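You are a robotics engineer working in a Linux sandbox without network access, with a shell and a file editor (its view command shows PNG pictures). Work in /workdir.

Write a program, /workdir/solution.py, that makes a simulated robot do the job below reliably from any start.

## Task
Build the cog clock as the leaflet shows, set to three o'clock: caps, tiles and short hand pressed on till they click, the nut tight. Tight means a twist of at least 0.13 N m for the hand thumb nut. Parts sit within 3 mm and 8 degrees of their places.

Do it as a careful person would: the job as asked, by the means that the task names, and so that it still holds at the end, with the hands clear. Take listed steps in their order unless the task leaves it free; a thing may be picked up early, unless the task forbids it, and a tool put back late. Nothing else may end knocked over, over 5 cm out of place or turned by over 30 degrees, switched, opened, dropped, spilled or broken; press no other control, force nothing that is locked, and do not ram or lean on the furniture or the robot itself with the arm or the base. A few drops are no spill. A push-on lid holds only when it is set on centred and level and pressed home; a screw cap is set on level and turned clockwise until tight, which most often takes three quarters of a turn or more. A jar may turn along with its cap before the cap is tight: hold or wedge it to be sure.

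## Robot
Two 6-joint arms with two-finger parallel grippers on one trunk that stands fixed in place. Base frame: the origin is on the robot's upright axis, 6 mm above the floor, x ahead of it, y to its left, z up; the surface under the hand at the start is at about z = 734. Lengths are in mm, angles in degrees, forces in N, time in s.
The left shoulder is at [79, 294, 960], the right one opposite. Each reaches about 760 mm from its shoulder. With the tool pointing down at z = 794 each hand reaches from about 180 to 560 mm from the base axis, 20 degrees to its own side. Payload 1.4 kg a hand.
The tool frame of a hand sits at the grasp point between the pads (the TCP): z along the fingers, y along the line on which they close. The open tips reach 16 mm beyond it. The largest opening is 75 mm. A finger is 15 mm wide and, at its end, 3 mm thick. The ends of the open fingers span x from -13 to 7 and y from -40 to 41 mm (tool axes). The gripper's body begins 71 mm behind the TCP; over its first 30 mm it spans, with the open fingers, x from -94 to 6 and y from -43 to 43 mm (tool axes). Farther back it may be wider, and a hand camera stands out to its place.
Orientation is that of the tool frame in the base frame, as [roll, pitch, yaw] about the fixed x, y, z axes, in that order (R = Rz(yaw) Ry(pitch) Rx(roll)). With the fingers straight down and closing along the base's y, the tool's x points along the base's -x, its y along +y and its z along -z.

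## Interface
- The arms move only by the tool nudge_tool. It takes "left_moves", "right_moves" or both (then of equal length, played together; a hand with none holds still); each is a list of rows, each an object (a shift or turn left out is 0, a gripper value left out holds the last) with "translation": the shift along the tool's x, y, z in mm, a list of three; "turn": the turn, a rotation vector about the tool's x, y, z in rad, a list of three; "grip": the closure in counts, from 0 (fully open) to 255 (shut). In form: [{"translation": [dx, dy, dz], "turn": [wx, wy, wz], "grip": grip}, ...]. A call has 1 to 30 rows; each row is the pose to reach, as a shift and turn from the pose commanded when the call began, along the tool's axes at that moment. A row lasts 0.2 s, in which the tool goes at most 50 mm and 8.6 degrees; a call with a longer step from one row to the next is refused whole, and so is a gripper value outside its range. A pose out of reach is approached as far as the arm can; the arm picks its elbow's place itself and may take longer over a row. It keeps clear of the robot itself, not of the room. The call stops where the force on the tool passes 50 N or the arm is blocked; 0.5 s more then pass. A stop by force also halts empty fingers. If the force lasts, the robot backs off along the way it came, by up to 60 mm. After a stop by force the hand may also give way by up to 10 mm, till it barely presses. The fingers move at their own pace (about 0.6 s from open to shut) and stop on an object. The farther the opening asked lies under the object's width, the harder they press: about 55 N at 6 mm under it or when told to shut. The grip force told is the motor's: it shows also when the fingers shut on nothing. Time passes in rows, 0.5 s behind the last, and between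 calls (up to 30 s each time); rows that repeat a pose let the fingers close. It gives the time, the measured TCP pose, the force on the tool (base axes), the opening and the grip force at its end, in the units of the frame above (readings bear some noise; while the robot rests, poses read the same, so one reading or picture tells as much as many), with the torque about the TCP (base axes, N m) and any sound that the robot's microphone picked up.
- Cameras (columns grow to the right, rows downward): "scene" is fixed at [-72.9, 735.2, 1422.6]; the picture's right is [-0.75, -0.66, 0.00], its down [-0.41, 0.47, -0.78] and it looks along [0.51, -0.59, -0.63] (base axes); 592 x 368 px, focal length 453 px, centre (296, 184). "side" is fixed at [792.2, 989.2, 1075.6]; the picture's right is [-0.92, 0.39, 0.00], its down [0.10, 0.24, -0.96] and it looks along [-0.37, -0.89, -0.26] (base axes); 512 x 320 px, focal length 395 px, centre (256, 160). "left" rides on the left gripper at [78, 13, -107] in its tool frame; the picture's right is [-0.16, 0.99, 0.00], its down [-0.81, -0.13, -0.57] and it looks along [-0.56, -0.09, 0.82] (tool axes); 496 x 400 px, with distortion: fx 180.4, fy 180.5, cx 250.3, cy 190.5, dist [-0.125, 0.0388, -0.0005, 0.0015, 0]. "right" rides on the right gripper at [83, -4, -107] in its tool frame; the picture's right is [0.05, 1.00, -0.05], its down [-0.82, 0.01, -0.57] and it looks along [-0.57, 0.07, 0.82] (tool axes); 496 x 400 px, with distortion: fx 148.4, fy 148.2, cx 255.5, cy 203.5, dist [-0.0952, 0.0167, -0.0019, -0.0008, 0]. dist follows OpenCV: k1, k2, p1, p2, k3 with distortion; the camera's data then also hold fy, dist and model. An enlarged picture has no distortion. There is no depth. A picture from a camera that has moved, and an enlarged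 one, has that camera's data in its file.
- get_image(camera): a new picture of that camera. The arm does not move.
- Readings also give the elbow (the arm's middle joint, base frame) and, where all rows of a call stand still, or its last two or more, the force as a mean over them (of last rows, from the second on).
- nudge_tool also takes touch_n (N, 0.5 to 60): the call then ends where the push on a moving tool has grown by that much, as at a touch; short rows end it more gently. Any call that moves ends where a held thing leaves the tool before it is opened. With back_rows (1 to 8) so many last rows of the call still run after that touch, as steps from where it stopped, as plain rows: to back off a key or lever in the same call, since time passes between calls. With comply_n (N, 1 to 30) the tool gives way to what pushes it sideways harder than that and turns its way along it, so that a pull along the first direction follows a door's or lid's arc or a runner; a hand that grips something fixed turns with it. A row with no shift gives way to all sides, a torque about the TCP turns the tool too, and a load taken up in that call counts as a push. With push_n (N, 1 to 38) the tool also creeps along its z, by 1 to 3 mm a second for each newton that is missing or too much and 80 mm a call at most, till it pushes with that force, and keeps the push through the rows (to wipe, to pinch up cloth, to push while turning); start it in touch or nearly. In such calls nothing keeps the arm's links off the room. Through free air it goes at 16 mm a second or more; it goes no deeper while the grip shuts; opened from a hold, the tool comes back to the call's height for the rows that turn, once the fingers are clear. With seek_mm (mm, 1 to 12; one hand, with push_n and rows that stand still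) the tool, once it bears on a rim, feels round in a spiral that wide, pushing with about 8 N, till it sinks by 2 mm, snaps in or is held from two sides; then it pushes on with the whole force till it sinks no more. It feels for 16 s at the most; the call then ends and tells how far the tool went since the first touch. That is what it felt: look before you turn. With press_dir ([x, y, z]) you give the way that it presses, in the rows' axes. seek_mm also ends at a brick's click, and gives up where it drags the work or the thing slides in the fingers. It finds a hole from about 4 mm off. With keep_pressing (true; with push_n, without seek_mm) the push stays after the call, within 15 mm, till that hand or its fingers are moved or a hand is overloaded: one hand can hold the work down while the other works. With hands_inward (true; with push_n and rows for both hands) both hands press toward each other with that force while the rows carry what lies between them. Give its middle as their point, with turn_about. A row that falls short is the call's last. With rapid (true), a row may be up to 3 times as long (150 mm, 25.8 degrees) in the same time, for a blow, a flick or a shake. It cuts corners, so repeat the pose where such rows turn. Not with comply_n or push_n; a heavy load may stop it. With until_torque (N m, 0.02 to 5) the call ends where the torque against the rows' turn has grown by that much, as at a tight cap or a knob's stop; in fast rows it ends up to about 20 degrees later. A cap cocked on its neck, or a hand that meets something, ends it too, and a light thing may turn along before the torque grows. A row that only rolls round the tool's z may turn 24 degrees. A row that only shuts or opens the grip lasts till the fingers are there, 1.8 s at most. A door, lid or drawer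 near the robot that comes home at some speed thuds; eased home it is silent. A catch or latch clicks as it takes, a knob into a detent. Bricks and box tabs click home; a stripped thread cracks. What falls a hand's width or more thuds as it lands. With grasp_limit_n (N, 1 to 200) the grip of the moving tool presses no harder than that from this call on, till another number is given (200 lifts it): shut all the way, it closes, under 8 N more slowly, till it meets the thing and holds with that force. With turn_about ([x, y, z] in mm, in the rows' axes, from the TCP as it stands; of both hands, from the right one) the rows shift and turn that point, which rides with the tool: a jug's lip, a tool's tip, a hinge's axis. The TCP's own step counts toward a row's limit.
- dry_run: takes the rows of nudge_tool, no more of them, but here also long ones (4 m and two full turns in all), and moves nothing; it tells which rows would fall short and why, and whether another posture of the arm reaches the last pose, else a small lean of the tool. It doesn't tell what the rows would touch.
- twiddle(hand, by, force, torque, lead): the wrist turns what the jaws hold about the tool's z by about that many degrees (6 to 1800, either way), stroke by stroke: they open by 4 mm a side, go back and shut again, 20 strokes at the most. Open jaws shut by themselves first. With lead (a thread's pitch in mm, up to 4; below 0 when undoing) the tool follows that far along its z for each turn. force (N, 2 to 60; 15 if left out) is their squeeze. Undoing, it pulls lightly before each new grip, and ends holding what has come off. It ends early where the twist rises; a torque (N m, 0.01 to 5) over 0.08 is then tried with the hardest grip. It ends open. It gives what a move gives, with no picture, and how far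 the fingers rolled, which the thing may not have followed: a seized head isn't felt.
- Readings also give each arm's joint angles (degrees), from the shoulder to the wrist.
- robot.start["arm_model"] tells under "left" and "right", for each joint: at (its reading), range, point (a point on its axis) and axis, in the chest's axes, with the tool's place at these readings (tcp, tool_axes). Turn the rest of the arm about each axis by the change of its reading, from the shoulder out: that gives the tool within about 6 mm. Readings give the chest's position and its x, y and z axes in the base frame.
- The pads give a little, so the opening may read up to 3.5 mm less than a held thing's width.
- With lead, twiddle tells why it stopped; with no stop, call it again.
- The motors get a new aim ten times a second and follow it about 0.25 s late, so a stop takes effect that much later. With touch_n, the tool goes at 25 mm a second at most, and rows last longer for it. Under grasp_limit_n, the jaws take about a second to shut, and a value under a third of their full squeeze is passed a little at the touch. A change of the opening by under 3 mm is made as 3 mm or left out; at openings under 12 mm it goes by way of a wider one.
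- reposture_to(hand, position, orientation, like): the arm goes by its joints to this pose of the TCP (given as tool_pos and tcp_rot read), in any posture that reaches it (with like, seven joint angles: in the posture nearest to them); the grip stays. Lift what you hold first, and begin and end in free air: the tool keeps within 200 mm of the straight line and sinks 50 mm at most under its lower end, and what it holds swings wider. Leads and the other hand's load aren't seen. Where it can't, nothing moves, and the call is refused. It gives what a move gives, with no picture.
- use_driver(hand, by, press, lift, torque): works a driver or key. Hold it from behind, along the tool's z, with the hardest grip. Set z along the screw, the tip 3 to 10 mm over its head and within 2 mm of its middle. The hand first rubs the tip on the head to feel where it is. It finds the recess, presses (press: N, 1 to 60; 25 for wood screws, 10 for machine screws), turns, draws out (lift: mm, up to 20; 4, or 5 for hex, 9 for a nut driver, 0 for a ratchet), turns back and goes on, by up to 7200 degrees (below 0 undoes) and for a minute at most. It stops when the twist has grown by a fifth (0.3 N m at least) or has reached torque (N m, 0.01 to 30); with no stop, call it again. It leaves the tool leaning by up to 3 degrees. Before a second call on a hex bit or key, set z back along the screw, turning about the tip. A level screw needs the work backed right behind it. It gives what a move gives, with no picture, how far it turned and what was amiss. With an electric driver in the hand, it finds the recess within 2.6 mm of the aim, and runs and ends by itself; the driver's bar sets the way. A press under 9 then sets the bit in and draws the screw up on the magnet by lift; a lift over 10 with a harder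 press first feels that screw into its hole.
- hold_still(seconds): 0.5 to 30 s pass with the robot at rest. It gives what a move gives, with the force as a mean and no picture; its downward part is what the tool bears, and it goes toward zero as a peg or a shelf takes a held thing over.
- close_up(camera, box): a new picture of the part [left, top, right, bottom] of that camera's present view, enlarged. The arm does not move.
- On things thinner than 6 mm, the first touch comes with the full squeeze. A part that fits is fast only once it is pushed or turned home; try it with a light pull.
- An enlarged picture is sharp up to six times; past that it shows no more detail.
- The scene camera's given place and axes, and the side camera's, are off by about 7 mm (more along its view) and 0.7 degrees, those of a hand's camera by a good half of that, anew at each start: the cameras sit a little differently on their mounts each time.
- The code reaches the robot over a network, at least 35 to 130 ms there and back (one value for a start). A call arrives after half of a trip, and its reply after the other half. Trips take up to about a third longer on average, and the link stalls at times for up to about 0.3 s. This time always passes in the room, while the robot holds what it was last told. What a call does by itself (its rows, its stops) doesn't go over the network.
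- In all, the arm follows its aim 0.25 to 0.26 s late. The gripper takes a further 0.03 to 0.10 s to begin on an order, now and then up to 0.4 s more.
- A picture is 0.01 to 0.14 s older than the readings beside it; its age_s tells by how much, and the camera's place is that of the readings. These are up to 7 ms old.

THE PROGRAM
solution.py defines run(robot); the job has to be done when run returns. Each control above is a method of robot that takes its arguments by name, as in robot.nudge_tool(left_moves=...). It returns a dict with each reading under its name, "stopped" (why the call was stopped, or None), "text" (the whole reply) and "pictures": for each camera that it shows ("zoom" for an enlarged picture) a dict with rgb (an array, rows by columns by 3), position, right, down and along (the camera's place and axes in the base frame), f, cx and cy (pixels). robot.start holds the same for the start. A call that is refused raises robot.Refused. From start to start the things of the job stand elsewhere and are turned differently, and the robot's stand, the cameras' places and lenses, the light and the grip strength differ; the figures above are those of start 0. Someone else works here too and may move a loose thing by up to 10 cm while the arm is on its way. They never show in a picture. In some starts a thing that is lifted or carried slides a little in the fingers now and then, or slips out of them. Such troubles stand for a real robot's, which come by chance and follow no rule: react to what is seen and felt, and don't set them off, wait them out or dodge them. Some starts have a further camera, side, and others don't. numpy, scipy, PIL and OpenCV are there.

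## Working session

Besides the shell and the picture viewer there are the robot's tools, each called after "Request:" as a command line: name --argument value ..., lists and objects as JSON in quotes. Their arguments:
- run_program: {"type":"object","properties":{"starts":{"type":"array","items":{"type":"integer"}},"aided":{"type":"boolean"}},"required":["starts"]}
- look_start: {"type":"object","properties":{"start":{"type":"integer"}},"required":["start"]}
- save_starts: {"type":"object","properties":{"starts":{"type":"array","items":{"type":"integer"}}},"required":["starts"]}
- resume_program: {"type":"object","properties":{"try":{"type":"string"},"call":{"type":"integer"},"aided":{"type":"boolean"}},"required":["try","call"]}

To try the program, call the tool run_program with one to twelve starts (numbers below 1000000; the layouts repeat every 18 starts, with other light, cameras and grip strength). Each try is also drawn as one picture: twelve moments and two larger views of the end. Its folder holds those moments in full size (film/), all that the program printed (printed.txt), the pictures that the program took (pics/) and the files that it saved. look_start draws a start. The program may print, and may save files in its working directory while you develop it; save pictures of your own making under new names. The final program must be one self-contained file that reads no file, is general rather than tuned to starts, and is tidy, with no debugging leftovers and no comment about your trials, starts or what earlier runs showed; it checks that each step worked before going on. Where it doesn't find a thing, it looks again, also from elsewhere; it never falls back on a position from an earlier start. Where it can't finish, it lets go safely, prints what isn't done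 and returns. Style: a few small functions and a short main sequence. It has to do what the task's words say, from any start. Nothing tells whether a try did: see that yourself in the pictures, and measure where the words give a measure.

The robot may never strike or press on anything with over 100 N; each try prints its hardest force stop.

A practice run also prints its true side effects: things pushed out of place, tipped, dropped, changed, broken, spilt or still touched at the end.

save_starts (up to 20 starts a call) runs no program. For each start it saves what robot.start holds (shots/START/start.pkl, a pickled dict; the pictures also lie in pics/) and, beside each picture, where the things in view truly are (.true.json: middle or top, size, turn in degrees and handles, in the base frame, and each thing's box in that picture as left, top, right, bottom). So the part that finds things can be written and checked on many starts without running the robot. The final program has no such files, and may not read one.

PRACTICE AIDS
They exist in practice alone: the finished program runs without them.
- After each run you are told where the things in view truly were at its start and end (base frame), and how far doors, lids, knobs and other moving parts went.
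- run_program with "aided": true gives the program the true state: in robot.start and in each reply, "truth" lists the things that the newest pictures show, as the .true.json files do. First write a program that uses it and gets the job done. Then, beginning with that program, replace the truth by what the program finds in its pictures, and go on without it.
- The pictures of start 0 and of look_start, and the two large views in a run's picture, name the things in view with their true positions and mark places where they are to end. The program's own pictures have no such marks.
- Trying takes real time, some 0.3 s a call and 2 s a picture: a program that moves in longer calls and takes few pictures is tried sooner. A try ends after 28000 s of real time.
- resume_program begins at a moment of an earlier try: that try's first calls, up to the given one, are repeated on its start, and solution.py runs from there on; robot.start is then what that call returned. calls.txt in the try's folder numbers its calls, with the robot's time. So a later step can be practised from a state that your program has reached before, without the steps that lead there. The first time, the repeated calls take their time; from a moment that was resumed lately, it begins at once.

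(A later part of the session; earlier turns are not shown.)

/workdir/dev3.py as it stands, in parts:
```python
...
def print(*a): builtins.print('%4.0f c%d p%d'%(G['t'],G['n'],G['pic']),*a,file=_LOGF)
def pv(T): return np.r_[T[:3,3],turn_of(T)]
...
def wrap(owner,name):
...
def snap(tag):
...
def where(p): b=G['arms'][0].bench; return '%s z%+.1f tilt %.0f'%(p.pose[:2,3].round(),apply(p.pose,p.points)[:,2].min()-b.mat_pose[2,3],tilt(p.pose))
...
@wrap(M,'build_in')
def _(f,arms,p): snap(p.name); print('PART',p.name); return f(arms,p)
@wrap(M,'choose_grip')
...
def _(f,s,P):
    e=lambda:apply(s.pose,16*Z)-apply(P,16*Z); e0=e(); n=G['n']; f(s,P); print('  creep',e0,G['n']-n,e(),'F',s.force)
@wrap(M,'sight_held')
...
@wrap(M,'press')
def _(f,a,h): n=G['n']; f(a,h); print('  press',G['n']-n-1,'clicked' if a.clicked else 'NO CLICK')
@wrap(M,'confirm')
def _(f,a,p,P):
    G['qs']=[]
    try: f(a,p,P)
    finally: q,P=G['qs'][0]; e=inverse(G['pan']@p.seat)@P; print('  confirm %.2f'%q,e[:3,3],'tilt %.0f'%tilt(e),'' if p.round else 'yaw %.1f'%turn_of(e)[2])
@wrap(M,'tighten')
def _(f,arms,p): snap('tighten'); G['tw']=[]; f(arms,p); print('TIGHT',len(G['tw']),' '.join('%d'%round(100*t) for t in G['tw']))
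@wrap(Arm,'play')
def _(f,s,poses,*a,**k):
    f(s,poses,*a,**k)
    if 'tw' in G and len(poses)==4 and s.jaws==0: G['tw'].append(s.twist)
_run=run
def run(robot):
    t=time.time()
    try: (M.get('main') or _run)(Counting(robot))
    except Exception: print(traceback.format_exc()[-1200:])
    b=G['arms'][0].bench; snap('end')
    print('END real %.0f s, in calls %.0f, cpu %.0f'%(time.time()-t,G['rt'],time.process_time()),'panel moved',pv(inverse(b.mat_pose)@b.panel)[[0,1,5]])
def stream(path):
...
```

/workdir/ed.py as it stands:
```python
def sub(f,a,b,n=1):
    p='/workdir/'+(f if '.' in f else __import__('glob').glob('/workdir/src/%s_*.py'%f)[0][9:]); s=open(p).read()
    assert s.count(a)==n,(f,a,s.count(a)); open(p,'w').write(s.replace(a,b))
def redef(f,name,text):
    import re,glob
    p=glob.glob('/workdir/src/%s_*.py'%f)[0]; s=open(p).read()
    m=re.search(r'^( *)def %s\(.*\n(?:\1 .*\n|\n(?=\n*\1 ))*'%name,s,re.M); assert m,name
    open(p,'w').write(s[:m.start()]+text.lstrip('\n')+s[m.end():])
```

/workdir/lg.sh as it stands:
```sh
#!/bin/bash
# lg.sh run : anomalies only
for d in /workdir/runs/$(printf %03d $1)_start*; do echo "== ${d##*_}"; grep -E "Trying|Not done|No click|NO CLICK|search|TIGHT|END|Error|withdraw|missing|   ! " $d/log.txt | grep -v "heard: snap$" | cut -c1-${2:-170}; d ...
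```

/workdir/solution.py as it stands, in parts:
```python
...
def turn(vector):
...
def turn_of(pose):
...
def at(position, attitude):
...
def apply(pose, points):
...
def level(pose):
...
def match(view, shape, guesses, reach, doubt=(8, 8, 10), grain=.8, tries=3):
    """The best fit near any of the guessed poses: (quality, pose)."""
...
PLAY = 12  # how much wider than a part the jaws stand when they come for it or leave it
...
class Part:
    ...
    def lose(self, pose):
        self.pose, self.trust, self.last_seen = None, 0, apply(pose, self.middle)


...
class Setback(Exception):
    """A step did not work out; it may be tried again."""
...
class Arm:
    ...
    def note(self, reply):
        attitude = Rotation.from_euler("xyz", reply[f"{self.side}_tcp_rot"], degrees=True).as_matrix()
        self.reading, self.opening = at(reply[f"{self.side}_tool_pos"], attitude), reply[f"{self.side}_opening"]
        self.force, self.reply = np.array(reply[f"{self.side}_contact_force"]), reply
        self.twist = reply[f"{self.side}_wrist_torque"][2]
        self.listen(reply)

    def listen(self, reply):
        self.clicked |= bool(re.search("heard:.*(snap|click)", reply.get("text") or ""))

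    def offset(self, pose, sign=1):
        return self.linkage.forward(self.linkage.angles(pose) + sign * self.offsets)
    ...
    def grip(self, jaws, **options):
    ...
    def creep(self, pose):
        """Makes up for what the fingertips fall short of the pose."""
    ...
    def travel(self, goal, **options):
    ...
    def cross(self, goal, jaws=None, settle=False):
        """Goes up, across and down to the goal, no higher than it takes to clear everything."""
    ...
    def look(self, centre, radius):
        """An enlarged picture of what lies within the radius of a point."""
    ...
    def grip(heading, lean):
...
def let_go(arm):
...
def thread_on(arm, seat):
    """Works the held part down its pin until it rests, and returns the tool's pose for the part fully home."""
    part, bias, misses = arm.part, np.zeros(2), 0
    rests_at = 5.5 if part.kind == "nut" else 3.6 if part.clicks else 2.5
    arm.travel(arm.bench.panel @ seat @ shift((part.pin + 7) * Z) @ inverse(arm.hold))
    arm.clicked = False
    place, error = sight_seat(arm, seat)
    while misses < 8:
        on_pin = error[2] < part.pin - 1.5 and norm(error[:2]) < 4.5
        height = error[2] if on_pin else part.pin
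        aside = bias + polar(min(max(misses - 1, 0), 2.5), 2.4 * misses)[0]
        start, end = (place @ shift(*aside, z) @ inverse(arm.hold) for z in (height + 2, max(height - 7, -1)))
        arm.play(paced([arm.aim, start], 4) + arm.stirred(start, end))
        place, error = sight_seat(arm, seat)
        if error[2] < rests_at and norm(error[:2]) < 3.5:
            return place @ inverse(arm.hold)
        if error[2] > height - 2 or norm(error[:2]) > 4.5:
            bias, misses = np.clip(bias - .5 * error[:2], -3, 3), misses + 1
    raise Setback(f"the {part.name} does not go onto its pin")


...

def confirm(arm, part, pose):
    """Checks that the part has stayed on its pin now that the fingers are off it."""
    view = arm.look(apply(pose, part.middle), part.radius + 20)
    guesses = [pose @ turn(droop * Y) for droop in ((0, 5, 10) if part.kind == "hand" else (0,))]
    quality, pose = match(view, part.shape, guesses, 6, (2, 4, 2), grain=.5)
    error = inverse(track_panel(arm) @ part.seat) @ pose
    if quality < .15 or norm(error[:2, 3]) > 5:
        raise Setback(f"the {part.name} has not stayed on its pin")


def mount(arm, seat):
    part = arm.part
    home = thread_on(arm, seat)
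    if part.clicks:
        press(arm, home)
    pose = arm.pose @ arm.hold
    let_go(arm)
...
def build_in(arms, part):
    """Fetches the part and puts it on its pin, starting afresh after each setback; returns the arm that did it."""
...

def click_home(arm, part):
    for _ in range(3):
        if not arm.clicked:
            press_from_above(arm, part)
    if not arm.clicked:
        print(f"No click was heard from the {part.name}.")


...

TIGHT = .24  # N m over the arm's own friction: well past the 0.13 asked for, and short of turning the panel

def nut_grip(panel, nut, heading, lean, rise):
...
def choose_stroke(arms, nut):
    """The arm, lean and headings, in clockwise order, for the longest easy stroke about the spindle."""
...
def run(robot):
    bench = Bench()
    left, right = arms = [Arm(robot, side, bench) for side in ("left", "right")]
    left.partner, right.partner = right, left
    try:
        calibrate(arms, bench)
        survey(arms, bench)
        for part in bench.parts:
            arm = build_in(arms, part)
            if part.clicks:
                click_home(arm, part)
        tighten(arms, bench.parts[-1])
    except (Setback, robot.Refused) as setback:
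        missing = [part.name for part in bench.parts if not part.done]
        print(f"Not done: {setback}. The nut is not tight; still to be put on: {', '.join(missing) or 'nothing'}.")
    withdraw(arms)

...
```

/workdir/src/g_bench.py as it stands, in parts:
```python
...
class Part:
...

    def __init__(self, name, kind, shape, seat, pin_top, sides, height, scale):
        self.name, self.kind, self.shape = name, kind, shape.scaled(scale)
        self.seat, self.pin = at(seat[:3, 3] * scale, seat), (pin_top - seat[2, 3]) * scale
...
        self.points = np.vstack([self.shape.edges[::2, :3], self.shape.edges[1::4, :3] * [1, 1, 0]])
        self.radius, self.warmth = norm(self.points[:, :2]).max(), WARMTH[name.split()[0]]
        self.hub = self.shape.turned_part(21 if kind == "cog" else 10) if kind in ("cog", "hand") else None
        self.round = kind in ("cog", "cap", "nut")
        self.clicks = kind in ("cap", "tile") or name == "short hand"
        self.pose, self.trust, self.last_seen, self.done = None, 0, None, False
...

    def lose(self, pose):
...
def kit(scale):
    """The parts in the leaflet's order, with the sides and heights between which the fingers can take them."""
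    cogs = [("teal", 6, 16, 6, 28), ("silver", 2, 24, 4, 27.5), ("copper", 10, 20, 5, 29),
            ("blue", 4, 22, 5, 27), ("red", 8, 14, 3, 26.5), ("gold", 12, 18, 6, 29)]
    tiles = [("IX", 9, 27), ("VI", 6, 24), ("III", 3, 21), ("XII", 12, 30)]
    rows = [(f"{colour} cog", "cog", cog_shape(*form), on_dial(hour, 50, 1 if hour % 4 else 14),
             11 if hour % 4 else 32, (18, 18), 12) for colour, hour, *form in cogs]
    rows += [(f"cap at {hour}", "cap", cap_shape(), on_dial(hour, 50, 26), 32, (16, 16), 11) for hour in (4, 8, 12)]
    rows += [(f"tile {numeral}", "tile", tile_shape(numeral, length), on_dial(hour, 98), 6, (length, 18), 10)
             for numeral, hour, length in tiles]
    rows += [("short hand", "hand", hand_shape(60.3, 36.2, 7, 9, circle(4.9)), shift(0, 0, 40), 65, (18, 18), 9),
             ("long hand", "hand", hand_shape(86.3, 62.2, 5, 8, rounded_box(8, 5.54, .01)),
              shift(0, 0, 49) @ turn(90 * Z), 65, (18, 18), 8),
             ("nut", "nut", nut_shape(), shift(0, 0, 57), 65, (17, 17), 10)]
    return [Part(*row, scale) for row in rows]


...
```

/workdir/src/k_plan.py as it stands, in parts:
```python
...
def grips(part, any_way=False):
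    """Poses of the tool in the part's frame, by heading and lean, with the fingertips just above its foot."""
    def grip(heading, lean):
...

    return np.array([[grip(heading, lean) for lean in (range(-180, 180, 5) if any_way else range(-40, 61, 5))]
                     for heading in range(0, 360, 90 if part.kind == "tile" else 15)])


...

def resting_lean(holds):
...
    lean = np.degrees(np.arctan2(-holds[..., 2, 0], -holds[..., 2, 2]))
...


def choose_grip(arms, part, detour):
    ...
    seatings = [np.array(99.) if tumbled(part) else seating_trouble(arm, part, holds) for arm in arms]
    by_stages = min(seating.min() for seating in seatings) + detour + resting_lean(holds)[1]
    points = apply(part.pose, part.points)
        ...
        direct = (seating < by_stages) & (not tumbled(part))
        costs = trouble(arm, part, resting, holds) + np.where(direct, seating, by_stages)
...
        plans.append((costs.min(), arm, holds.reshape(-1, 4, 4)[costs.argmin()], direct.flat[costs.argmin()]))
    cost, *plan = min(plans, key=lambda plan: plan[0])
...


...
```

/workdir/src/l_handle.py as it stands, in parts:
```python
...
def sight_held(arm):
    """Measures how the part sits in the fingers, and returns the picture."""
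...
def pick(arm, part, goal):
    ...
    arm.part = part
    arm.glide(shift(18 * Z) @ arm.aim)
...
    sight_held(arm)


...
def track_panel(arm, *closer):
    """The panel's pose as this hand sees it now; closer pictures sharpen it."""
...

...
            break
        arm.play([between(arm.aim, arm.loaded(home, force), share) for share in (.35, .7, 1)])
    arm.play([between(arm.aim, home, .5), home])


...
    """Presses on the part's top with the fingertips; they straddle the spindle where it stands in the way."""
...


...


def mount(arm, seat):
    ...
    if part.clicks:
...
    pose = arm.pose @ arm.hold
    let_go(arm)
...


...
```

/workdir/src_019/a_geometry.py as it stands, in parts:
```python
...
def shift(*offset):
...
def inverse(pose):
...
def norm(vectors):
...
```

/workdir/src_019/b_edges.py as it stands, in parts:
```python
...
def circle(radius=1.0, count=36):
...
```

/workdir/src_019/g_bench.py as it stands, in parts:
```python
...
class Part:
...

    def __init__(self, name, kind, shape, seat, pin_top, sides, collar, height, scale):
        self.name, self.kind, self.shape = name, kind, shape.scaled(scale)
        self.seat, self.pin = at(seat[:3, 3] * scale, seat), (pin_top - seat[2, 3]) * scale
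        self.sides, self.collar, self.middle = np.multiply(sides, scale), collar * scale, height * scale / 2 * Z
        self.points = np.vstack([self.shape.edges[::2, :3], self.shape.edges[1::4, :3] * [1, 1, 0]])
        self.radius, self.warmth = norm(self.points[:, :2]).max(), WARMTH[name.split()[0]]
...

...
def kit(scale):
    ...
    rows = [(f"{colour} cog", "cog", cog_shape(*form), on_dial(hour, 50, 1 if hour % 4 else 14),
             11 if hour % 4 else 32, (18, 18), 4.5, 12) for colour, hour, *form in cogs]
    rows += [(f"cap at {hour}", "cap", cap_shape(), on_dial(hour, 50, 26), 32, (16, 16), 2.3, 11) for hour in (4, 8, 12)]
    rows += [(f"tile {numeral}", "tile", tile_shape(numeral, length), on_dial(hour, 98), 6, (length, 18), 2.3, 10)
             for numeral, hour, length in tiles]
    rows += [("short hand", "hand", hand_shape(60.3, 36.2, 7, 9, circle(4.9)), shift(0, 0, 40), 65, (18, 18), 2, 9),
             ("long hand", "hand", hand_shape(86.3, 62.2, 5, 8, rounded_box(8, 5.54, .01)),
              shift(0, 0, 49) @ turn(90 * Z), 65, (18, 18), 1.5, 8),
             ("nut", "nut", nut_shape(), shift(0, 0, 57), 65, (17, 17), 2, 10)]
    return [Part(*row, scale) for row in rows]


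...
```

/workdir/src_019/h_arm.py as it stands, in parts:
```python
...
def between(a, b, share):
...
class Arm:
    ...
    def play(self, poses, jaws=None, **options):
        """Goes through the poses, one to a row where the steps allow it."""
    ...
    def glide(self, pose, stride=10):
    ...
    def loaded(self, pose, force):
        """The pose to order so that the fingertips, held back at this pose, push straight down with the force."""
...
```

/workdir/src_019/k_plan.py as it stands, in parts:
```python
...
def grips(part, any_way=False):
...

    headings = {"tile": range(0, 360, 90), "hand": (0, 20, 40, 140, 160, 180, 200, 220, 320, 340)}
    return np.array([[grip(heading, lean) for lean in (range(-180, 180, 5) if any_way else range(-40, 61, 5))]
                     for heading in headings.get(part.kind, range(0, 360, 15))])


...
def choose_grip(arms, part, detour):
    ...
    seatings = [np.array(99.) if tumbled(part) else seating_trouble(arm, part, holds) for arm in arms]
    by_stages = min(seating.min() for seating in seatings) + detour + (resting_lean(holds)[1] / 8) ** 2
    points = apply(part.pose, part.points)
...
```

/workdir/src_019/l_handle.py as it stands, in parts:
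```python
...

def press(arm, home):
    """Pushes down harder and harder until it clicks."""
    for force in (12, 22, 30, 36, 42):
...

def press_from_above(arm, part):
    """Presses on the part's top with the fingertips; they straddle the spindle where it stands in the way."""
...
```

```bash
cd /workdir && python - <<'E'
from ed import *
# righting + grips
redef('k','resting_lean','''
def resting_lean(holds):
    """The tool's lean for setting the part down, upright or else on its side, and how unwelcome that is."""
    lean = np.degrees(np.arctan2(-holds[..., 2, 0], -holds[..., 2, 2]))
    on_side = abs(lean - 7) > 78
    lean = lean - 90 * np.sign(lean) * on_side
    return np.clip(lean, -33, 47), ((lean - np.clip(lean, -33, 47)) / 12) ** 2 + 14 * on_side
''')
sub('k','detour + (resting_lean(holds)[1] / 8) ** 2','detour + resting_lean(holds)[1]')
sub('k','''    headings = {"tile": range(0, 360, 90), "hand": (0, 20, 40, 140, 160, 180, 200, 220, 320, 340)}
''','')
sub('k','for heading in headings.get(part.kind, range(0, 360, 15))])','for heading in range(0, 360, 90 if part.kind == "tile" else 15)])')
sub('k','''+ np.where(direct, seating, by_stages)
''','''+ np.where(direct, seating, by_stages)
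        for missed in part.missed:
            costs += 8 * np.exp(4 * (((resting @ holds) * missed)[..., :3, :3].sum((-1, -2)) - 3))
''')
sub('g','self.pose, self.trust, self.last_seen, self.done = None, 0, None, False\n','self.pose, self.trust, self.last_seen, self.done = None, 0, None, False\n        self.missed = []  # poses of the tool in which the fingers shut on nothing\n')
sub('g','''circle(4.9)), shift(0, 0, 40), 65, (18, 18), 2, 9),''','''circle(4.9)), shift(0, 0, 40), 65, (18, 18), 9),''')
sub('g','(18, 18), 1.5, 8)','(18, 18), 8)'); sub('g','(17, 17), 2, 10)','(17, 17), 10)'); sub('g','(18, 18), 4.5, 12)','(18, 18), 12)')
sub('g','(16, 16), 2.3, 11)','(16, 16), 11)'); sub('g','(length, 18), 2.3, 10)','(length, 18), 10)')
sub('g','sides, collar, height, scale','sides, height, scale')
sub('g','        self.sides, self.collar, self.middle = np.multiply(sides, scale), collar * scale, height * scale / 2 * Z\n',
 '        self.sides, self.middle = np.multiply(sides, scale), height * scale / 2 * Z\n        self.collar = 4.3 if kind == "cog" else 2.1  # the height of the fingertips over its foot\n')
sub('l','''    arm.glide(shift(18 * Z) @ arm.aim)
    sight_held(arm)''','''    arm.glide(shift(18 * Z) @ arm.aim)
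    if arm.opening < 1:
        part.missed.append(goal)
    sight_held(arm)''')
# pressing
redef('l','press','''
def press(arm, home, most):
    """Pushes down harder and harder until it clicks or the arm feels the most that it may."""
    for force in (12, 22, *range(30, 80, 5)):
        if arm.clicked or arm.reply["stopped"] or norm(arm.force) > most:
            break
        arm.play([between(arm.aim, arm.loaded(home, force), share) for share in (.35, .7, 1)])
    arm.play([between(arm.aim, home, .5), home])
''')
sub('l','def press_from_above(arm, part):','def press_from_above(arm, part, most):')
sub('l','''    press(arm, home)
    arm.glide(shift(25''','''    press(arm, home, most)
    arm.glide(shift(25''')
sub('l','''        press(arm, home)
    pose =''','''        press(arm, home, 43)
    pose =''')
redef('l','confirm','''
def confirm(arm, part):
    """Checks that the part sits squarely on its pin with the fingers off it; returns its height over its seat."""
    place = track_panel(arm) @ inverse(arm.bench.panel) @ part.pose
''')
E
grep -n "def confirm" -A32 src/l_handle.py
```

```text
170:def confirm(arm, part):
171-    """Checks that the part sits squarely on its pin with the fingers off it; returns its height over its seat."""
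172-    place = track_panel(arm) @ inverse(arm.bench.panel) @ part.pose
173-
174-
175-def mount(arm, seat):
176-    part = arm.part
177-    home = thread_on(arm, seat)
178-    if part.clicks:
179-        press(arm, home, 43)
180-    pose = arm.pose @ arm.hold
181-    let_go(arm)
182-    confirm(arm, part, pose)
183-    part.pose, part.done = arm.bench.panel @ part.seat, True
184-
185-
186-def build_in(arms, part):
187-    """Fetches the part and puts it on its pin, starting afresh after each setback; returns the arm that did it."""
188-    for attempt in range(10):
189-        try:
190-            for arm in arms:
191-                check_grasp(arm)
192-                if arm.part:
193-                    set_down(arms, arm)
194-            arm, goal, direct = approach(arms, part, 4 + 2 * attempt)
195-            pick(arm, part, goal)
196-            seat, cost = choose_seat(arm)
197-            if direct and cost < 8 + attempt:
198-                mount(arm, seat)
199-                return arm
200-        except Setback as setback:
201-            print(f"Trying again: {setback}.")
202-    raise Setback(f"the {part.name} could not be put on")
```

```bash
cd /workdir && python - <<'E'
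from ed import *
redef('l','confirm','''
def confirm(arm, part, pose):
    """Checks that the part sits squarely on its pin with the fingers off it; returns its height over its seat."""
    place = track_panel(arm) @ part.seat
    pose = at(place[:3, 3], level(pose))
    guesses = [pose @ turn(by * Z) @ turn(droop * Y) for by in (-12, -6, -3, 0, 3, 6, 12)
               for droop in ((0, 5, 10) if part.kind == "hand" else (0,))]
    view = arm.look(apply(pose, part.middle), part.radius + 20)
    quality, pose = match(view, part.shape, guesses, 6, (2, 4, 2), grain=.5, tries=9)
    error = inverse(place) @ pose
    askew = quality > .2 and not part.round and abs(turn_of(error)[2]) > 6
    if askew or not arm.clicked and (quality < .2 or norm(error[:2, 3]) > 4):
        part.lose(pose)
        raise Setback(f"the {part.name} does not sit squarely on its pin")
    return error[2, 3]
''')
sub('g','self.pose, self.trust, self.last_seen = None, 0, apply(pose, self.middle)','self.pose, self.trust, self.last_seen, self.done = None, 0, apply(pose, self.middle), False')
redef('l','mount','''
def mount(arm, seat):
    part = arm.part
    home = thread_on(arm, seat)
    if part.clicks:
        press(arm, home, 43)
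    pose = arm.pose @ arm.hold
    let_go(arm)
    confirm(arm, part, pose)
    part.pose, part.done = arm.bench.panel @ part.seat, True
    for most in (43, 43, 50, 50):
        if part.clicks and not arm.clicked:
            press_from_above(arm, part, most)
            confirm(arm, part, pose)
    if part.clicks and not arm.clicked:
        print(f"No click was heard from the {part.name}.")
''')
redef('l','click_home','')
sub('l','\n\n\n\n\n# ---','\n\n\n# ---')
sub('l','''                mount(arm, seat)
                return arm
''','''                return mount(arm, seat)
''')
sub('l','after each setback; returns the arm that did it."""','after each setback."""')
sub('l','''            arm = build_in(arms, part)
            if part.clicks:
                click_home(arm, part)
''','''            build_in(arms, part)
''')
sub('l','        if error[2] < rests_at and norm','        if part.clicks and arm.clicked or error[2] < rests_at and norm')
sub('h','''        self.twist = reply[f"{self.side}_wrist_torque"][2]
        self.listen(reply)
''','''        self.listen(reply)

    def twist(self, point):
        """The torque on the hand (N m) about the upright through a point."""
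        return self.reply[f"{self.side}_wrist_torque"][2] + np.cross(self.pose[:3, 3] - point, self.force)[2] / 1000
''')
redef('l','tighten','''
def turn_nut(arm, stroke, twists):
    """Makes one stroke, in small steps and bearing on the panel once the twist rises; tells whether it is tight."""
    done, rises = 1, np.subtract(twists, np.median(twists))
    while done < len(stroke) and not arm.reply["stopped"]:
        count, push = (1, 16) if rises[-4:].max() > .09 else (4, 7)
        arm.play([arm.loaded(pose, push) for pose in stroke[done:done + count]])
        twists.append(arm.twist(arm.bench.panel[:3, 3]))
        done, rises = min(done + count, len(stroke)), np.subtract(twists, np.median(twists))
        if rises[-2:].mean() > TIGHT or np.median(rises[-12:]) > .7 * TIGHT:
            arm.play([stroke[done - 1]])
            return True
    arm.play([arm.aim] + stroke[done - 1::-1], arm.opening + PLAY + 2)
    return False


def screw_down(arms, nut):
    """Screws the nut down stroke by stroke; each stroke also draws the panel back to where it stood."""
    arm, lean, headings = choose_stroke(arms, nut)
    bench, twists, arm.clicked = arm.bench, [.06], False
    arm.travel(nut_grip(bench.panel, nut, headings[0], lean, 22), jaws=nut.sides[0] + PLAY)
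    origin = track_panel(arm)
    for turned in np.arange(0, 12 * 360, np.ptp(headings)):
        panel, rise = track_panel(arm), max(6 - PITCH * turned / 360, 2.5)
        back = np.clip((origin - panel)[:3, 3] * [.3, .3, 0], -3, 3)
        stroke = [shift(share * back) @ nut_grip(panel, nut, heading, lean, rise)
                  for share, heading in zip(np.linspace(0, 1, len(headings)), headings)]
        arm.glide(stroke[0], 5)
        arm.creep(stroke[0])
        arm.grip(0)
        if arm.opening < nut.sides[0] / 2:
            let_go(arm)
            confirm(arm, nut, nut.pose)
        elif turn_nut(arm, stroke, twists):
            let_go(arm)
            if confirm(arm, nut, nut.pose) < 2.5:
                return
            raise Setback("the nut binds before it is down")
    raise Setback("the nut does not come tight")


def tighten(arms, nut):
    for _ in range(3):
        try:
            build_in(arms, nut)
            return screw_down(arms, nut)
        except Setback as setback:
            print(f"Trying again: {setback}.")
    raise Setback("the nut could not be screwed down")
''')
sub('l','TIGHT = .24 ','PITCH = .7  # mm for each turn\nTIGHT = .24 ')
sub('l','''    for attempt in range(10):
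        try:
''','''    for attempt in range(12):
        if part.done:
            return
        try:
''')
sub('dev3.py',"""def _(f,a,h): n=G['n']; f(a,h); print('  press',G['n']-n-1,""","""def _(f,a,h,m): G['F']=[]; f(a,h,m); print('  press',G.pop('F')[:-1],""")
sub('dev3.py',"""    if 'tw' in G and len(poses)==4 and s.jaws==0: G['tw'].append(s.twist)""","""    if 'F' in G: G['F'].append(round(norm(s.force)))""")
sub('dev3.py',"""def _(f,arms,p): snap('tighten'); G['tw']=[]; f(arms,p); print('TIGHT',len(G['tw']),' '.join('%d'%round(100*t) for t in G['tw']))""","""def _(f,arms,p): snap('tighten'); G['p0']=arms[0].bench.panel; f(arms,p); t=100*np.array(G['tw']); print('TIGHT',len(t),'base %.0f sd %.1f'%(np.median(t),t[:50].std()),*np.round(t[-12:]-np.median(t)).astype(int),'panel',pv(inverse(G['p0'])@arms[0].bench.panel)[[0,1,5]])
@wrap(M,'turn_nut')
def _(f,a,s,tw):
    G['tw']=tw; n=len(tw); r=f(a,s,tw); print('  stroke',np.round(100*np.array(tw[n:])),pv(inverse(G['p0'])@a.bench.panel)[[0,1,5]]); return r""")
sub('dev3.py',"""    try: f(a,p,P)
    finally: q,P=G['qs'][0];""","""    try: return f(a,p,P)
    finally: q,P=G['qs'][-1];""")
sub('dev3.py',"print('  creep',e0,G['n']-n,e(),'F',s.force)","'p0' in G or print('  creep',e0,G['n']-n,e(),'F',s.force)")
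sub('dev3.py',"def _(f,arms,p): snap(p.name); print('PART',p.name); return","def _(f,arms,p): p.done or (snap(p.name),print('PART',p.name)); return")
E
cat > mk.sh <<'E'
#!/bin/bash
cd /workdir; cat src/*.py dev3.py "$@" > solution.py
python - <<'P'
import ast,builtins,symtable,glob
src=''.join(open(f).read() for f in sorted(glob.glob('/workdir/src/*.py'))); ast.parse(open('/workdir/solution.py').read())
top=symtable.symtable(src,'s','exec'); known={s.get_name() for s in top.get_symbols() if s.is_assigned() or s.is_imported()}|set(dir(builtins))
def walk(t):
    for s in t.get_symbols():
        if s.is_global() and s.get_name() not in known: print('UNDEFINED',s.get_name(),'in',t.get_name())
        if t.get_type()=='function' and s.is_local() and not s.is_referenced() and s.get_name() not in('_','self','.0') and src.count(s.get_name())<2: print('unused',s.get_name(),t.get_name())
    for c in t.get_children(): walk(c)
walk(top)
for i,l in enumerate(src.split('\n')):
    if len(l)>120: print('LONG',i+1,l[:60])
print(src.count('\n'),'lines')
P
E
chmod +x mk.sh; ./mk.sh
```

```text
1531 lines
```

```bash
cd /workdir && python - <<'E'
from ed import *
sub('l','''        if part.done:
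            return
        try:
''','''        try:
''')
sub('l','''            print(f"Trying again: {setback}.")
    raise Setback(f"the {part.name} could not be put on")''','''            print(f"Trying again: {setback}.")
            if part.done:
                part.lose(part.pose)
    raise Setback(f"the {part.name} could not be put on")''')
sub('l','''            build_in(arms, nut)
            return screw''','''            if not nut.done:
                build_in(arms, nut)
            return screw''')
sub('dev3.py',"time.process_time()),'panel","time.process_time()),'rss',__import__('resource').getrusage(0).ru_maxrss//1000,'panel")
E
./mk.sh; free -m | head -2
```

```text
1532 lines
               total        used        free      shared  buff/cache   available
Mem:            3983         309        3756          13          82        3674
```

Request:
run_program --starts '[0,1,2,5,6,8,11,14]'

```text
start 0: the program ran to its end; ended at 992 s after 749 calls; force stops 0; side effects: none; picture: runs/020_start0/film.png
truly, at the start (base frame, mm): copper cog wheel middle [356.0, 362.0, 751.0], turned 98.0 degrees; silver cog wheel middle [398.0, 511.0, 751.0], turned 24.0 degrees; teal cog wheel middle [601.0, 396.0, 751.0], turned 64.0 degrees; gold cog wheel middle [353.0, 183.0, 751.0], turned -18.0 degrees; red cog wheel middle [336.0, 463.0, 751.0], turned 99.0 degrees; blue cog wheel middle [609.0, 528.0, 751.0], turned -113.0 degrees; long clock hand middle [700.0, 146.0, 738.0], turned -111.0 degrees; arbor cap middle [373.0, -29.0, 751.0], turned -169.0 degrees; arbor cap middle [450.0, -207.0, 751.0], turned -81.0 degrees; number twelve tile middle [516.0, 4.0, 750.0], turned -74.0 degrees; number three tile middle [380.0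, -74.0, 750.0], turned 6.0 degrees; number six tile middle [343.0, 64.0, 739.0], turned -86.0 degrees; number nine tile middle [533.0, -199.0, 750.0], turned 155.0 degrees; short clock hand middle [415.0, -123.0, 750.0], turned 162.0 degrees; hand thumb nut middle [531.0, -45.0, 750.0], turned -170.0 degrees; clock panel middle [515.0, 174.0, 791.0], turned -87.0 degrees
truly, at the end (base frame, mm): copper cog wheel middle [525.0, 222.0, 780.0], turned 75.0 degrees; silver cog wheel middle [529.0, 136.0, 780.0], turned -21.0 degrees; teal cog wheel middle [453.0, 174.0, 780.0], turned 40.0 degrees; gold cog wheel middle [552.0, 180.0, 793.0], turned -15.0 degrees; red cog wheel middle [475.0, 219.0, 793.0], turned 50.0 degrees; blue cog wheel middle [480.0, 133.0, 793.0], turned -159.0 degrees; long clock hand middle [537.0, 179.0, 826.0], turned 2.0 degrees; arbor cap middle [551.0, 180.0, 805.0], turned 107.0 degrees; arbor cap middle [475.0, 219.0, 805.0], turned 122.0 degrees; arbor cap middle [479.0, 133.0, 805.0], turned -14.0 degrees; number twelve tile middle [599.0, 182.0, 778.0], turned -87.0 degrees; number three tile middle [507.0, 80.0, 778.0], turned -87.0 degrees; number six tile middle [405.0, 172.0, 778.0], turned -87.0 degrees; number nine tile middle [497.0, 274.0, 778.0], turned -87.0 degrees; short clock hand middle [503.0, 156.0, 817.0], turned -87.0 degrees; hand thumb nut middle [502.0, 177.0, 835.0], turned -175.0 degrees

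start 1: the program ran to its end; ended at 1003 s after 741 calls; force stops 0; side effects: none; picture: runs/020_start1/film.png
truly, at the start (base frame, mm): copper cog wheel middle [555.0, 480.0, 750.0], turned 67.0 degrees; silver cog wheel middle [358.0, 378.0, 750.0], turned -29.0 degrees; teal cog wheel middle [702.0, 428.0, 740.0], turned 158.0 degrees; gold cog wheel middle [320.0, 505.0, 750.0], turned 158.0 degrees; red cog wheel middle [417.0, 476.0, 750.0], turned 46.0 degrees; blue cog wheel middle [483.0, 378.0, 750.0], turned 83.0 degrees; long clock hand middle [632.0, 18.0, 749.0], turned -45.0 degrees; arbor cap middle [471.0, 7.0, 750.0], turned -25.0 degrees; arbor cap middle [601.0, -196.0, 750.0], turned -141.0 degrees; arbor cap middle [477.0, -93.0, 750.0], turned 132.0 degrees; number twelve tile middle [404.0, -194.0, 749.0], turned -70.0 degrees; number three tile middle [371.0, -112.0, 749.0], turned -18.0 degrees; number six tile middle [526.0, -6.0, 749.0], turned 125.0 degrees; number nine tile middle [490.0, -159.0, 749.0], turned 141.0 degrees; short clock hand middle [336.0, -33.0, 738.0], turned -87.0 degrees; hand thumb nut middle [347.0, 122.0, 749.0], turned 161.0 degrees
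truly, at the end (base frame, mm): copper cog wheel middle [516.0, 210.0, 777.0], turned 27.0 degrees; silver cog wheel middle [508.0, 130.0, 777.0], turned -77.0 degrees; teal cog wheel middle [443.0, 176.0, 777.0], turned 122.0 degrees; gold cog wheel middle [535.0, 168.0, 789.0], turned 89.0 degrees; red cog wheel middle [469.0, 214.0, 789.0], turned -1.0 degrees; blue cog wheel middle [462.0, 134.0, 789.0], turned 37.0 degrees; long clock hand middle [521.0, 169.0, 821.0], turned -6.0 degrees; arbor cap middle [535.0, 168.0, 800.0], turned -15.0 degrees; arbor cap middle [469.0, 214.0, 800.0], turned -74.0 degrees; arbor cap middle [462.0, 134.0, 800.0], turned 146.0 degrees; number twelve tile middle [580.0, 164.0, 776.0], turned -95.0 degrees; number three tile middle [481.0, 81.0, 776.0], turned -95.0 degrees; number six tile middle [398.0, 180.0, 776.0], turned -95.0 degrees; number nine tile middle [497.0, 263.0, 776.0], turned -95.0 degrees; short clock hand middle [487.0, 152.0, 812.0], turned -96.0 degrees; hand thumb nut middle [489.0, 172.0, 829.0], turned 102.0 degrees

start 2: the program ran to its end; ended at 739 s after 558 calls; force stops 0; side effects: none; picture: runs/020_start2/film.png
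truly, at the start (base frame, mm): copper cog wheel middle [353.0, 133.0, 746.0], turned -133.0 degrees; silver cog wheel middle [484.0, 184.0, 748.0], turned -42.0 degrees; teal cog wheel middle [669.0, 233.0, 748.0], turned 143.0 degrees; gold cog wheel middle [404.0, 323.0, 748.0], turned 48.0 degrees; red cog wheel middle [503.0, 276.0, 748.0], turned -160.0 degrees; blue cog wheel middle [581.0, 226.0, 748.0], turned -72.0 degrees; long clock hand middle [677.0, -288.0, 746.0], turned -104.0 degrees; arbor cap middle [449.0, -298.0, 747.0], turned 0.0 degrees; arbor cap middle [381.0, -110.0, 747.0], turned 69.0 degrees; number twelve tile middle [398.0, -287.0, 747.0], turned 51.0 degrees; number three tile middle [556.0, -414.0, 736.0], turned 116.0 degrees; number six tile middle [387.0, -161.0, 747.0], turned -32.0 degrees; number nine tile middle [385.0, -39.0, 747.0], turned 145.0 degrees; short clock hand middle [513.0, -244.0, 746.0], turned 91.0 degrees; hand thumb nut middle [508.0, -309.0, 747.0], turned 172.0 degrees; clock panel middle [545.0, -24.0, 787.0], turned -86.0 degrees
truly, at the end (base frame, mm): copper cog wheel middle [556.0, 19.0, 776.0], turned -44.0 degrees; silver cog wheel middle [562.0, -64.0, 776.0], turned -83.0 degrees; teal cog wheel middle [487.0, -27.0, 776.0], turned 112.0 degrees; gold cog wheel middle [583.0, -21.0, 788.0], turned 16.0 degrees; red cog wheel middle [508.0, 16.0, 788.0], turned 178.0 degrees; blue cog wheel middle [514.0, -68.0, 788.0], turned -98.0 degrees; long clock hand middle [677.0, -288.0, 746.0], turned -104.0 degrees; arbor cap middle [514.0, -68.0, 799.0], turned 27.0 degrees; arbor cap middle [508.0, 16.0, 799.0], turned -55.0 degrees; arbor cap middle [583.0, -21.0, 799.0], turned 67.0 degrees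; number twelve tile middle [593.0, -300.0, 747.0], turned -89.0 degrees; number three tile middle [542.0, -119.0, 774.0], turned -86.0 degrees; number six tile middle [440.0, -31.0, 774.0], turned -85.0 degrees; number nine tile middle [528.0, 70.0, 774.0], turned -86.0 degrees; short clock hand middle [513.0, -244.0, 746.0], turned 91.0 degrees; hand thumb nut middle [508.0, -309.0, 747.0], turned 172.0 degrees

start 5: the program ran to its end; ended at 2837 s after 2169 calls; force stops 0; side effects: none; picture: runs/020_start5/film.png
truly, at the start (base frame, mm): copper cog wheel middle [253.0, 161.0, 760.0], turned 84.0 degrees; silver cog wheel middle [457.0, 330.0, 764.0], turned -25.0 degrees; teal cog wheel middle [615.0, 230.0, 753.0], turned -37.0 degrees; gold cog wheel middle [265.0, 232.0, 761.0], turned -6.0 degrees; red cog wheel middle [318.0, 299.0, 764.0], turned -94.0 degrees; blue cog wheel middle [439.0, 215.0, 764.0], turned -19.0 degrees; long clock hand middle [555.0, -276.0, 759.0], turned 6.0 degrees; arbor cap middle [303.0, -324.0, 764.0], turned -131.0 degrees; arbor cap middle [255.0, -162.0, 764.0], turned -170.0 degrees; arbor cap middle [345.0, -339.0, 764.0], turned -2.0 degrees; number twelve tile middle [218.0, -358.0, 756.0], turned 109.0 degrees; number three tile middle [307.0, -249.0, 763.0], turned 180.0 degrees; number six tile middle [263.0, -210.0, 763.0], turned 95.0 degrees; number nine tile middle [336.0, -279.0, 763.0], turned 174.0 degrees; short clock hand middle [352.0, -166.0, 763.0], turned -5.0 degrees; hand thumb nut middle [254.0, -289.0, 763.0], turned -8.0 degrees
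truly, at the end (base frame, mm): copper cog wheel middle [432.0, 20.0, 791.0], turned -171.0 degrees; silver cog wheel middle [424.0, -60.0, 791.0], turned -71.0 degrees; teal cog wheel middle [359.0, -14.0, 791.0], turned -73.0 degrees; gold cog wheel middle [451.0, -22.0, 803.0], turned 127.0 degrees; red cog wheel middle [385.0, 24.0, 803.0], turned -149.0 degrees; blue cog wheel middle [378.0, -56.0, 803.0], turned -39.0 degrees; long clock hand middle [555.0, -276.0, 759.0], turned 6.0 degrees; arbor cap middle [398.0, -34.0, 790.0], turned -16.0 degrees; arbor cap middle [255.0, -162.0, 764.0], turned -170.0 degrees; arbor cap middle [345.0, -339.0, 764.0], turned -2.0 degrees; number twelve tile middle [218.0, -358.0, 756.0], turned 109.0 degrees; number three tile middle [307.0, -249.0, 763.0], turned 180.0 degrees; number six tile middle [263.0, -210.0, 763.0], turned 95.0 degrees; number nine tile middle [336.0, -279.0, 763.0], turned 174.0 degrees; short clock hand middle [352.0, -166.0, 763.0], turned -5.0 degrees; hand thumb nut middle [254.0, -289.0, 763.0], turned -8.0 degrees

start 6: the program ran to its end; ended at 1128 s after 856 calls; force stops 0; side effects: none; picture: runs/020_start6/film.png
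truly, at the start (base frame, mm): copper cog wheel middle [345.0, 302.0, 765.0], turned -170.0 degrees; silver cog wheel middle [534.0, 346.0, 765.0], turned -102.0 degrees; teal cog wheel middle [613.0, 391.0, 765.0], turned -92.0 degrees; gold cog wheel middle [472.0, 288.0, 765.0], turned 10.0 degrees; red cog wheel middle [524.0, 430.0, 765.0], turned -119.0 degrees; blue cog wheel middle [367.0, 497.0, 765.0], turned 11.0 degrees; long clock hand middle [565.0, -89.0, 764.0], turned 121.0 degrees; arbor cap middle [305.0, -35.0, 754.0], turned 150.0 degrees; arbor cap middle [305.0, 15.0, 757.0], turned -83.0 degrees; number twelve tile middle [410.0, -182.0, 765.0], turned 127.0 degrees; number three tile middle [300.0, -77.0, 754.0], turned -34.0 degrees; number six tile middle [350.0, -238.0, 765.0], turned 42.0 degrees; number nine tile middle [393.0, -229.0, 765.0], turned 130.0 degrees; short clock hand middle [476.0, -88.0, 764.0], turned 28.0 degrees; hand thumb nut middle [368.0, -82.0, 765.0], turned -173.0 degrees; clock panel middle [485.0, 127.0, 805.0], turned -90.0 degrees
truly, at the end (base frame, mm): copper cog wheel middle [494.0, 182.0, 794.0], turned 179.0 degrees; silver cog wheel middle [492.0, 97.0, 794.0], turned -134.0 degrees; teal cog wheel middle [420.0, 141.0, 794.0], turned -127.0 degrees; gold cog wheel middle [518.0, 138.0, 807.0], turned -7.0 degrees; red cog wheel middle [445.0, 183.0, 807.0], turned -156.0 degrees; blue cog wheel middle [443.0, 98.0, 807.0], turned -44.0 degrees; long clock hand middle [503.0, 139.0, 840.0], turned -2.0 degrees; arbor cap middle [443.0, 98.0, 818.0], turned -165.0 degrees; arbor cap middle [445.0, 183.0, 818.0], turned 133.0 degrees; arbor cap middle [518.0, 139.0, 818.0], turned 144.0 degrees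; number twelve tile middle [565.0, 138.0, 792.0], turned -92.0 degrees; number three tile middle [467.0, 44.0, 792.0], turned -91.0 degrees; number six tile middle [373.0, 142.0, 792.0], turned -91.0 degrees; number nine tile middle [471.0, 236.0, 792.0], turned -92.0 degrees; short clock hand middle [468.0, 118.0, 831.0], turned -91.0 degrees; hand thumb nut middle [469.0, 140.0, 848.0], turned 131.0 degrees

start 8: the program ran to its end; ended at 1155 s after 810 calls; force stops 2, the hardest at 60 N; side effects: cogs panel tipped; cogs twelve is still touched; cogs cap1 does not stay where it was left; cogs teal does not stay where it was left; cogs copper does not stay where it was left; cogs red does not stay where it was left; picture: runs/020_start8/film.png
truly, at the start (base frame, mm): copper cog wheel middle [344.0, 132.0, 744.0], turned 7.0 degrees; silver cog wheel middle [574.0, 438.0, 748.0], turned 150.0 degrees; teal cog wheel middle [644.0, 266.0, 748.0], turned 64.0 degrees; gold cog wheel middle [502.0, 250.0, 748.0], turned -104.0 degrees; red cog wheel middle [382.0, 319.0, 748.0], turned -104.0 degrees; blue cog wheel middle [588.0, 371.0, 748.0], turned 142.0 degrees; long clock hand middle [677.0, -134.0, 749.0], turned -167.0 degrees; arbor cap middle [509.0, -288.0, 748.0], turned 136.0 degrees; arbor cap middle [642.0, -235.0, 748.0], turned 170.0 degrees; arbor cap middle [390.0, -55.0, 748.0], turned -114.0 degrees; number twelve tile middle [443.0, -252.0, 747.0], turned 114.0 degrees; number three tile middle [551.0, -111.0, 747.0], turned 116.0 degrees; number six tile middle [598.0, -308.0, 741.0], turned 9.0 degrees; number nine tile middle [509.0, -146.0, 747.0], turned -6.0 degrees; short clock hand middle [379.0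, -148.0, 747.0], turned 151.0 degrees; hand thumb nut middle [490.0, -203.0, 747.0], turned -37.0 degrees
truly, at the end (base frame, mm): copper cog wheel middle [489.0, 326.0, 860.0], turned 9.0 degrees; silver cog wheel middle [411.0, 305.0, 837.0], turned 22.0 degrees; teal cog wheel middle [447.0, 372.0, 804.0], turned -39.0 degrees; gold cog wheel middle [446.0, 303.0, 873.0], turned 147.0 degrees; red cog wheel middle [483.0, 371.0, 839.0], turned 150.0 degrees; blue cog wheel middle [405.0, 350.0, 817.0], turned 21.0 degrees; long clock hand middle [680.0, -133.0, 748.0], turned -167.0 degrees; arbor cap middle [479.0, 377.0, 848.0], turned 118.0 degrees; arbor cap middle [442.0, 309.0, 882.0], turned -171.0 degrees; number twelve tile middle [453.0, 258.0, 892.0], turned -165.0 degrees; number three tile middle [361.0, 309.0, 807.0], turned -165.0 degrees; number six tile middle [447.0, 407.0, 774.0], turned -165.0 degrees; number nine tile middle [538.0, 356.0, 858.0], turned -165.0 degrees; short clock hand middle [379.0, -148.0, 747.0], turned 151.0 degrees; hand thumb nut middle [490.0, -203.0, 747.0], turned -37.0 degrees; clock panel middle [445.0, 332.0, 849.0], turned -165.0 degrees

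start 11: the program ran to its end; ended at 703 s after 453 calls; force stops 0; side effects: none; picture: runs/020_start11/film.png
truly, at the start (base frame, mm): copper cog wheel middle [564.0, 444.0, 753.0], turned 103.0 degrees; silver cog wheel middle [492.0, 387.0, 753.0], turned -83.0 degrees; teal cog wheel middle [350.0, 289.0, 753.0], turned -80.0 degrees; gold cog wheel middle [394.0, 490.0, 749.0], turned -44.0 degrees; red cog wheel middle [336.0, 208.0, 748.0], turned -40.0 degrees; blue cog wheel middle [606.0, 334.0, 753.0], turned 82.0 degrees; long clock hand middle [630.0, 0.0, 751.0], turned -127.0 degrees; arbor cap middle [487.0, -78.0, 753.0], turned 45.0 degrees; arbor cap middle [382.0, -118.0, 742.0], turned -136.0 degrees; arbor cap middle [385.0, 90.0, 753.0], turned -126.0 degrees; number twelve tile middle [464.0, -97.0, 752.0], turned 142.0 degrees; number three tile middle [538.0, -59.0, 752.0], turned 65.0 degrees; number six tile middle [474.0, -260.0, 741.0], turned 174.0 degrees; number nine tile middle [401.0, -264.0, 741.0], turned 99.0 degrees; short clock hand middle [584.0, -237.0, 741.0], turned 177.0 degrees; clock panel middle [537.0, 134.0, 793.0], turned -83.0 degrees
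truly, at the end (base frame, mm): copper cog wheel middle [546.0, 177.0, 781.0], turned 67.0 degrees; silver cog wheel middle [556.0, 94.0, 781.0], turned -113.0 degrees; teal cog wheel middle [478.0, 128.0, 781.0], turned -23.0 degrees; gold cog wheel middle [394.0, 490.0, 749.0], turned -44.0 degrees; red cog wheel middle [497.0, 172.0, 794.0], turned -53.0 degrees; blue cog wheel middle [508.0, 88.0, 794.0], turned 49.0 degrees; long clock hand middle [630.0, 0.0, 751.0], turned -127.0 degrees; arbor cap middle [487.0, -78.0, 753.0], turned 45.0 degrees; arbor cap middle [382.0, -118.0, 742.0], turned -136.0 degrees; arbor cap middle [385.0, 90.0, 753.0], turned -126.0 degrees; number twelve tile middle [464.0, -97.0, 752.0], turned 142.0 degrees; number three tile middle [538.0, -59.0, 752.0], turned 65.0 degrees; number six tile middle [474.0, -260.0, 741.0], turned 174.0 degrees; number nine tile middle [401.0, -264.0, 741.0], turned 99.0 degrees; short clock hand middle [584.0, -237.0, 741.0], turned 177.0 degrees; clock panel middle [537.0, 134.0, 793.0], turned -83.0 degrees

start 14: the program ran to its end; ended at 1472 s after 751 calls; force stops 0; side effects: none; picture: runs/020_start14/film.png
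truly, at the start (base frame, mm): copper cog wheel middle [516.0, 353.0, 765.0], turned -136.0 degrees; silver cog wheel middle [411.0, 388.0, 765.0], turned -19.0 degrees; teal cog wheel middle [705.0, 320.0, 761.0], turned -27.0 degrees; gold cog wheel middle [643.0, 397.0, 765.0], turned 110.0 degrees; red cog wheel middle [407.0, 295.0, 765.0], turned 173.0 degrees; blue cog wheel middle [532.0, 450.0, 765.0], turned 79.0 degrees; long clock hand middle [685.0, -57.0, 763.0], turned 44.0 degrees; arbor cap middle [499.0, -91.0, 765.0], turned -91.0 degrees; arbor cap middle [603.0, -123.0, 765.0], turned -154.0 degrees; arbor cap middle [364.0, -180.0, 755.0], turned -99.0 degrees; number twelve tile middle [429.0, -233.0, 764.0], turned -166.0 degrees; number three tile middle [435.0, -80.0, 764.0], turned -28.0 degrees; number six tile middle [419.0, -170.0, 764.0], turned -95.0 degrees; number nine tile middle [360.0, -244.0, 754.0], turned 99.0 degrees; short clock hand middle [364.0, -122.0, 764.0], turned 172.0 degrees; hand thumb nut middle [545.0, -67.0, 764.0], turned -179.0 degrees
truly, at the end (base frame, mm): copper cog wheel middle [458.0, 54.0, 794.0], turned 164.0 degrees; silver cog wheel middle [403.0, -12.0, 794.0], turned -93.0 degrees; teal cog wheel middle [374.0, 68.0, 794.0], turned -88.0 degrees; gold cog wheel middle [450.0, 5.0, 807.0], turned 51.0 degrees; red cog wheel middle [420.0, 85.0, 807.0], turned 121.0 degrees; blue cog wheel middle [365.0, 20.0, 807.0], turned -3.0 degrees; long clock hand middle [685.0, -57.0, 763.0], turned 44.0 degrees; arbor cap middle [420.0, 85.0, 818.0], turned -101.0 degrees; arbor cap middle [449.0, 5.0, 818.0], turned -168.0 degrees; arbor cap middle [365.0, 20.0, 818.0], turned -93.0 degrees;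 number twelve tile middle [485.0, -25.0, 792.0], turned -130.0 degrees; number three tile middle [349.0, -37.0, 792.0], turned -130.0 degrees; number six tile middle [337.0, 99.0, 792.0], turned -130.0 degrees; number nine tile middle [473.0, 111.0, 792.0], turned -130.0 degrees; short clock hand middle [364.0, -122.0, 764.0], turned 172.0 degrees; hand thumb nut middle [545.0, -67.0, 764.0], turned -179.0 degrees
```

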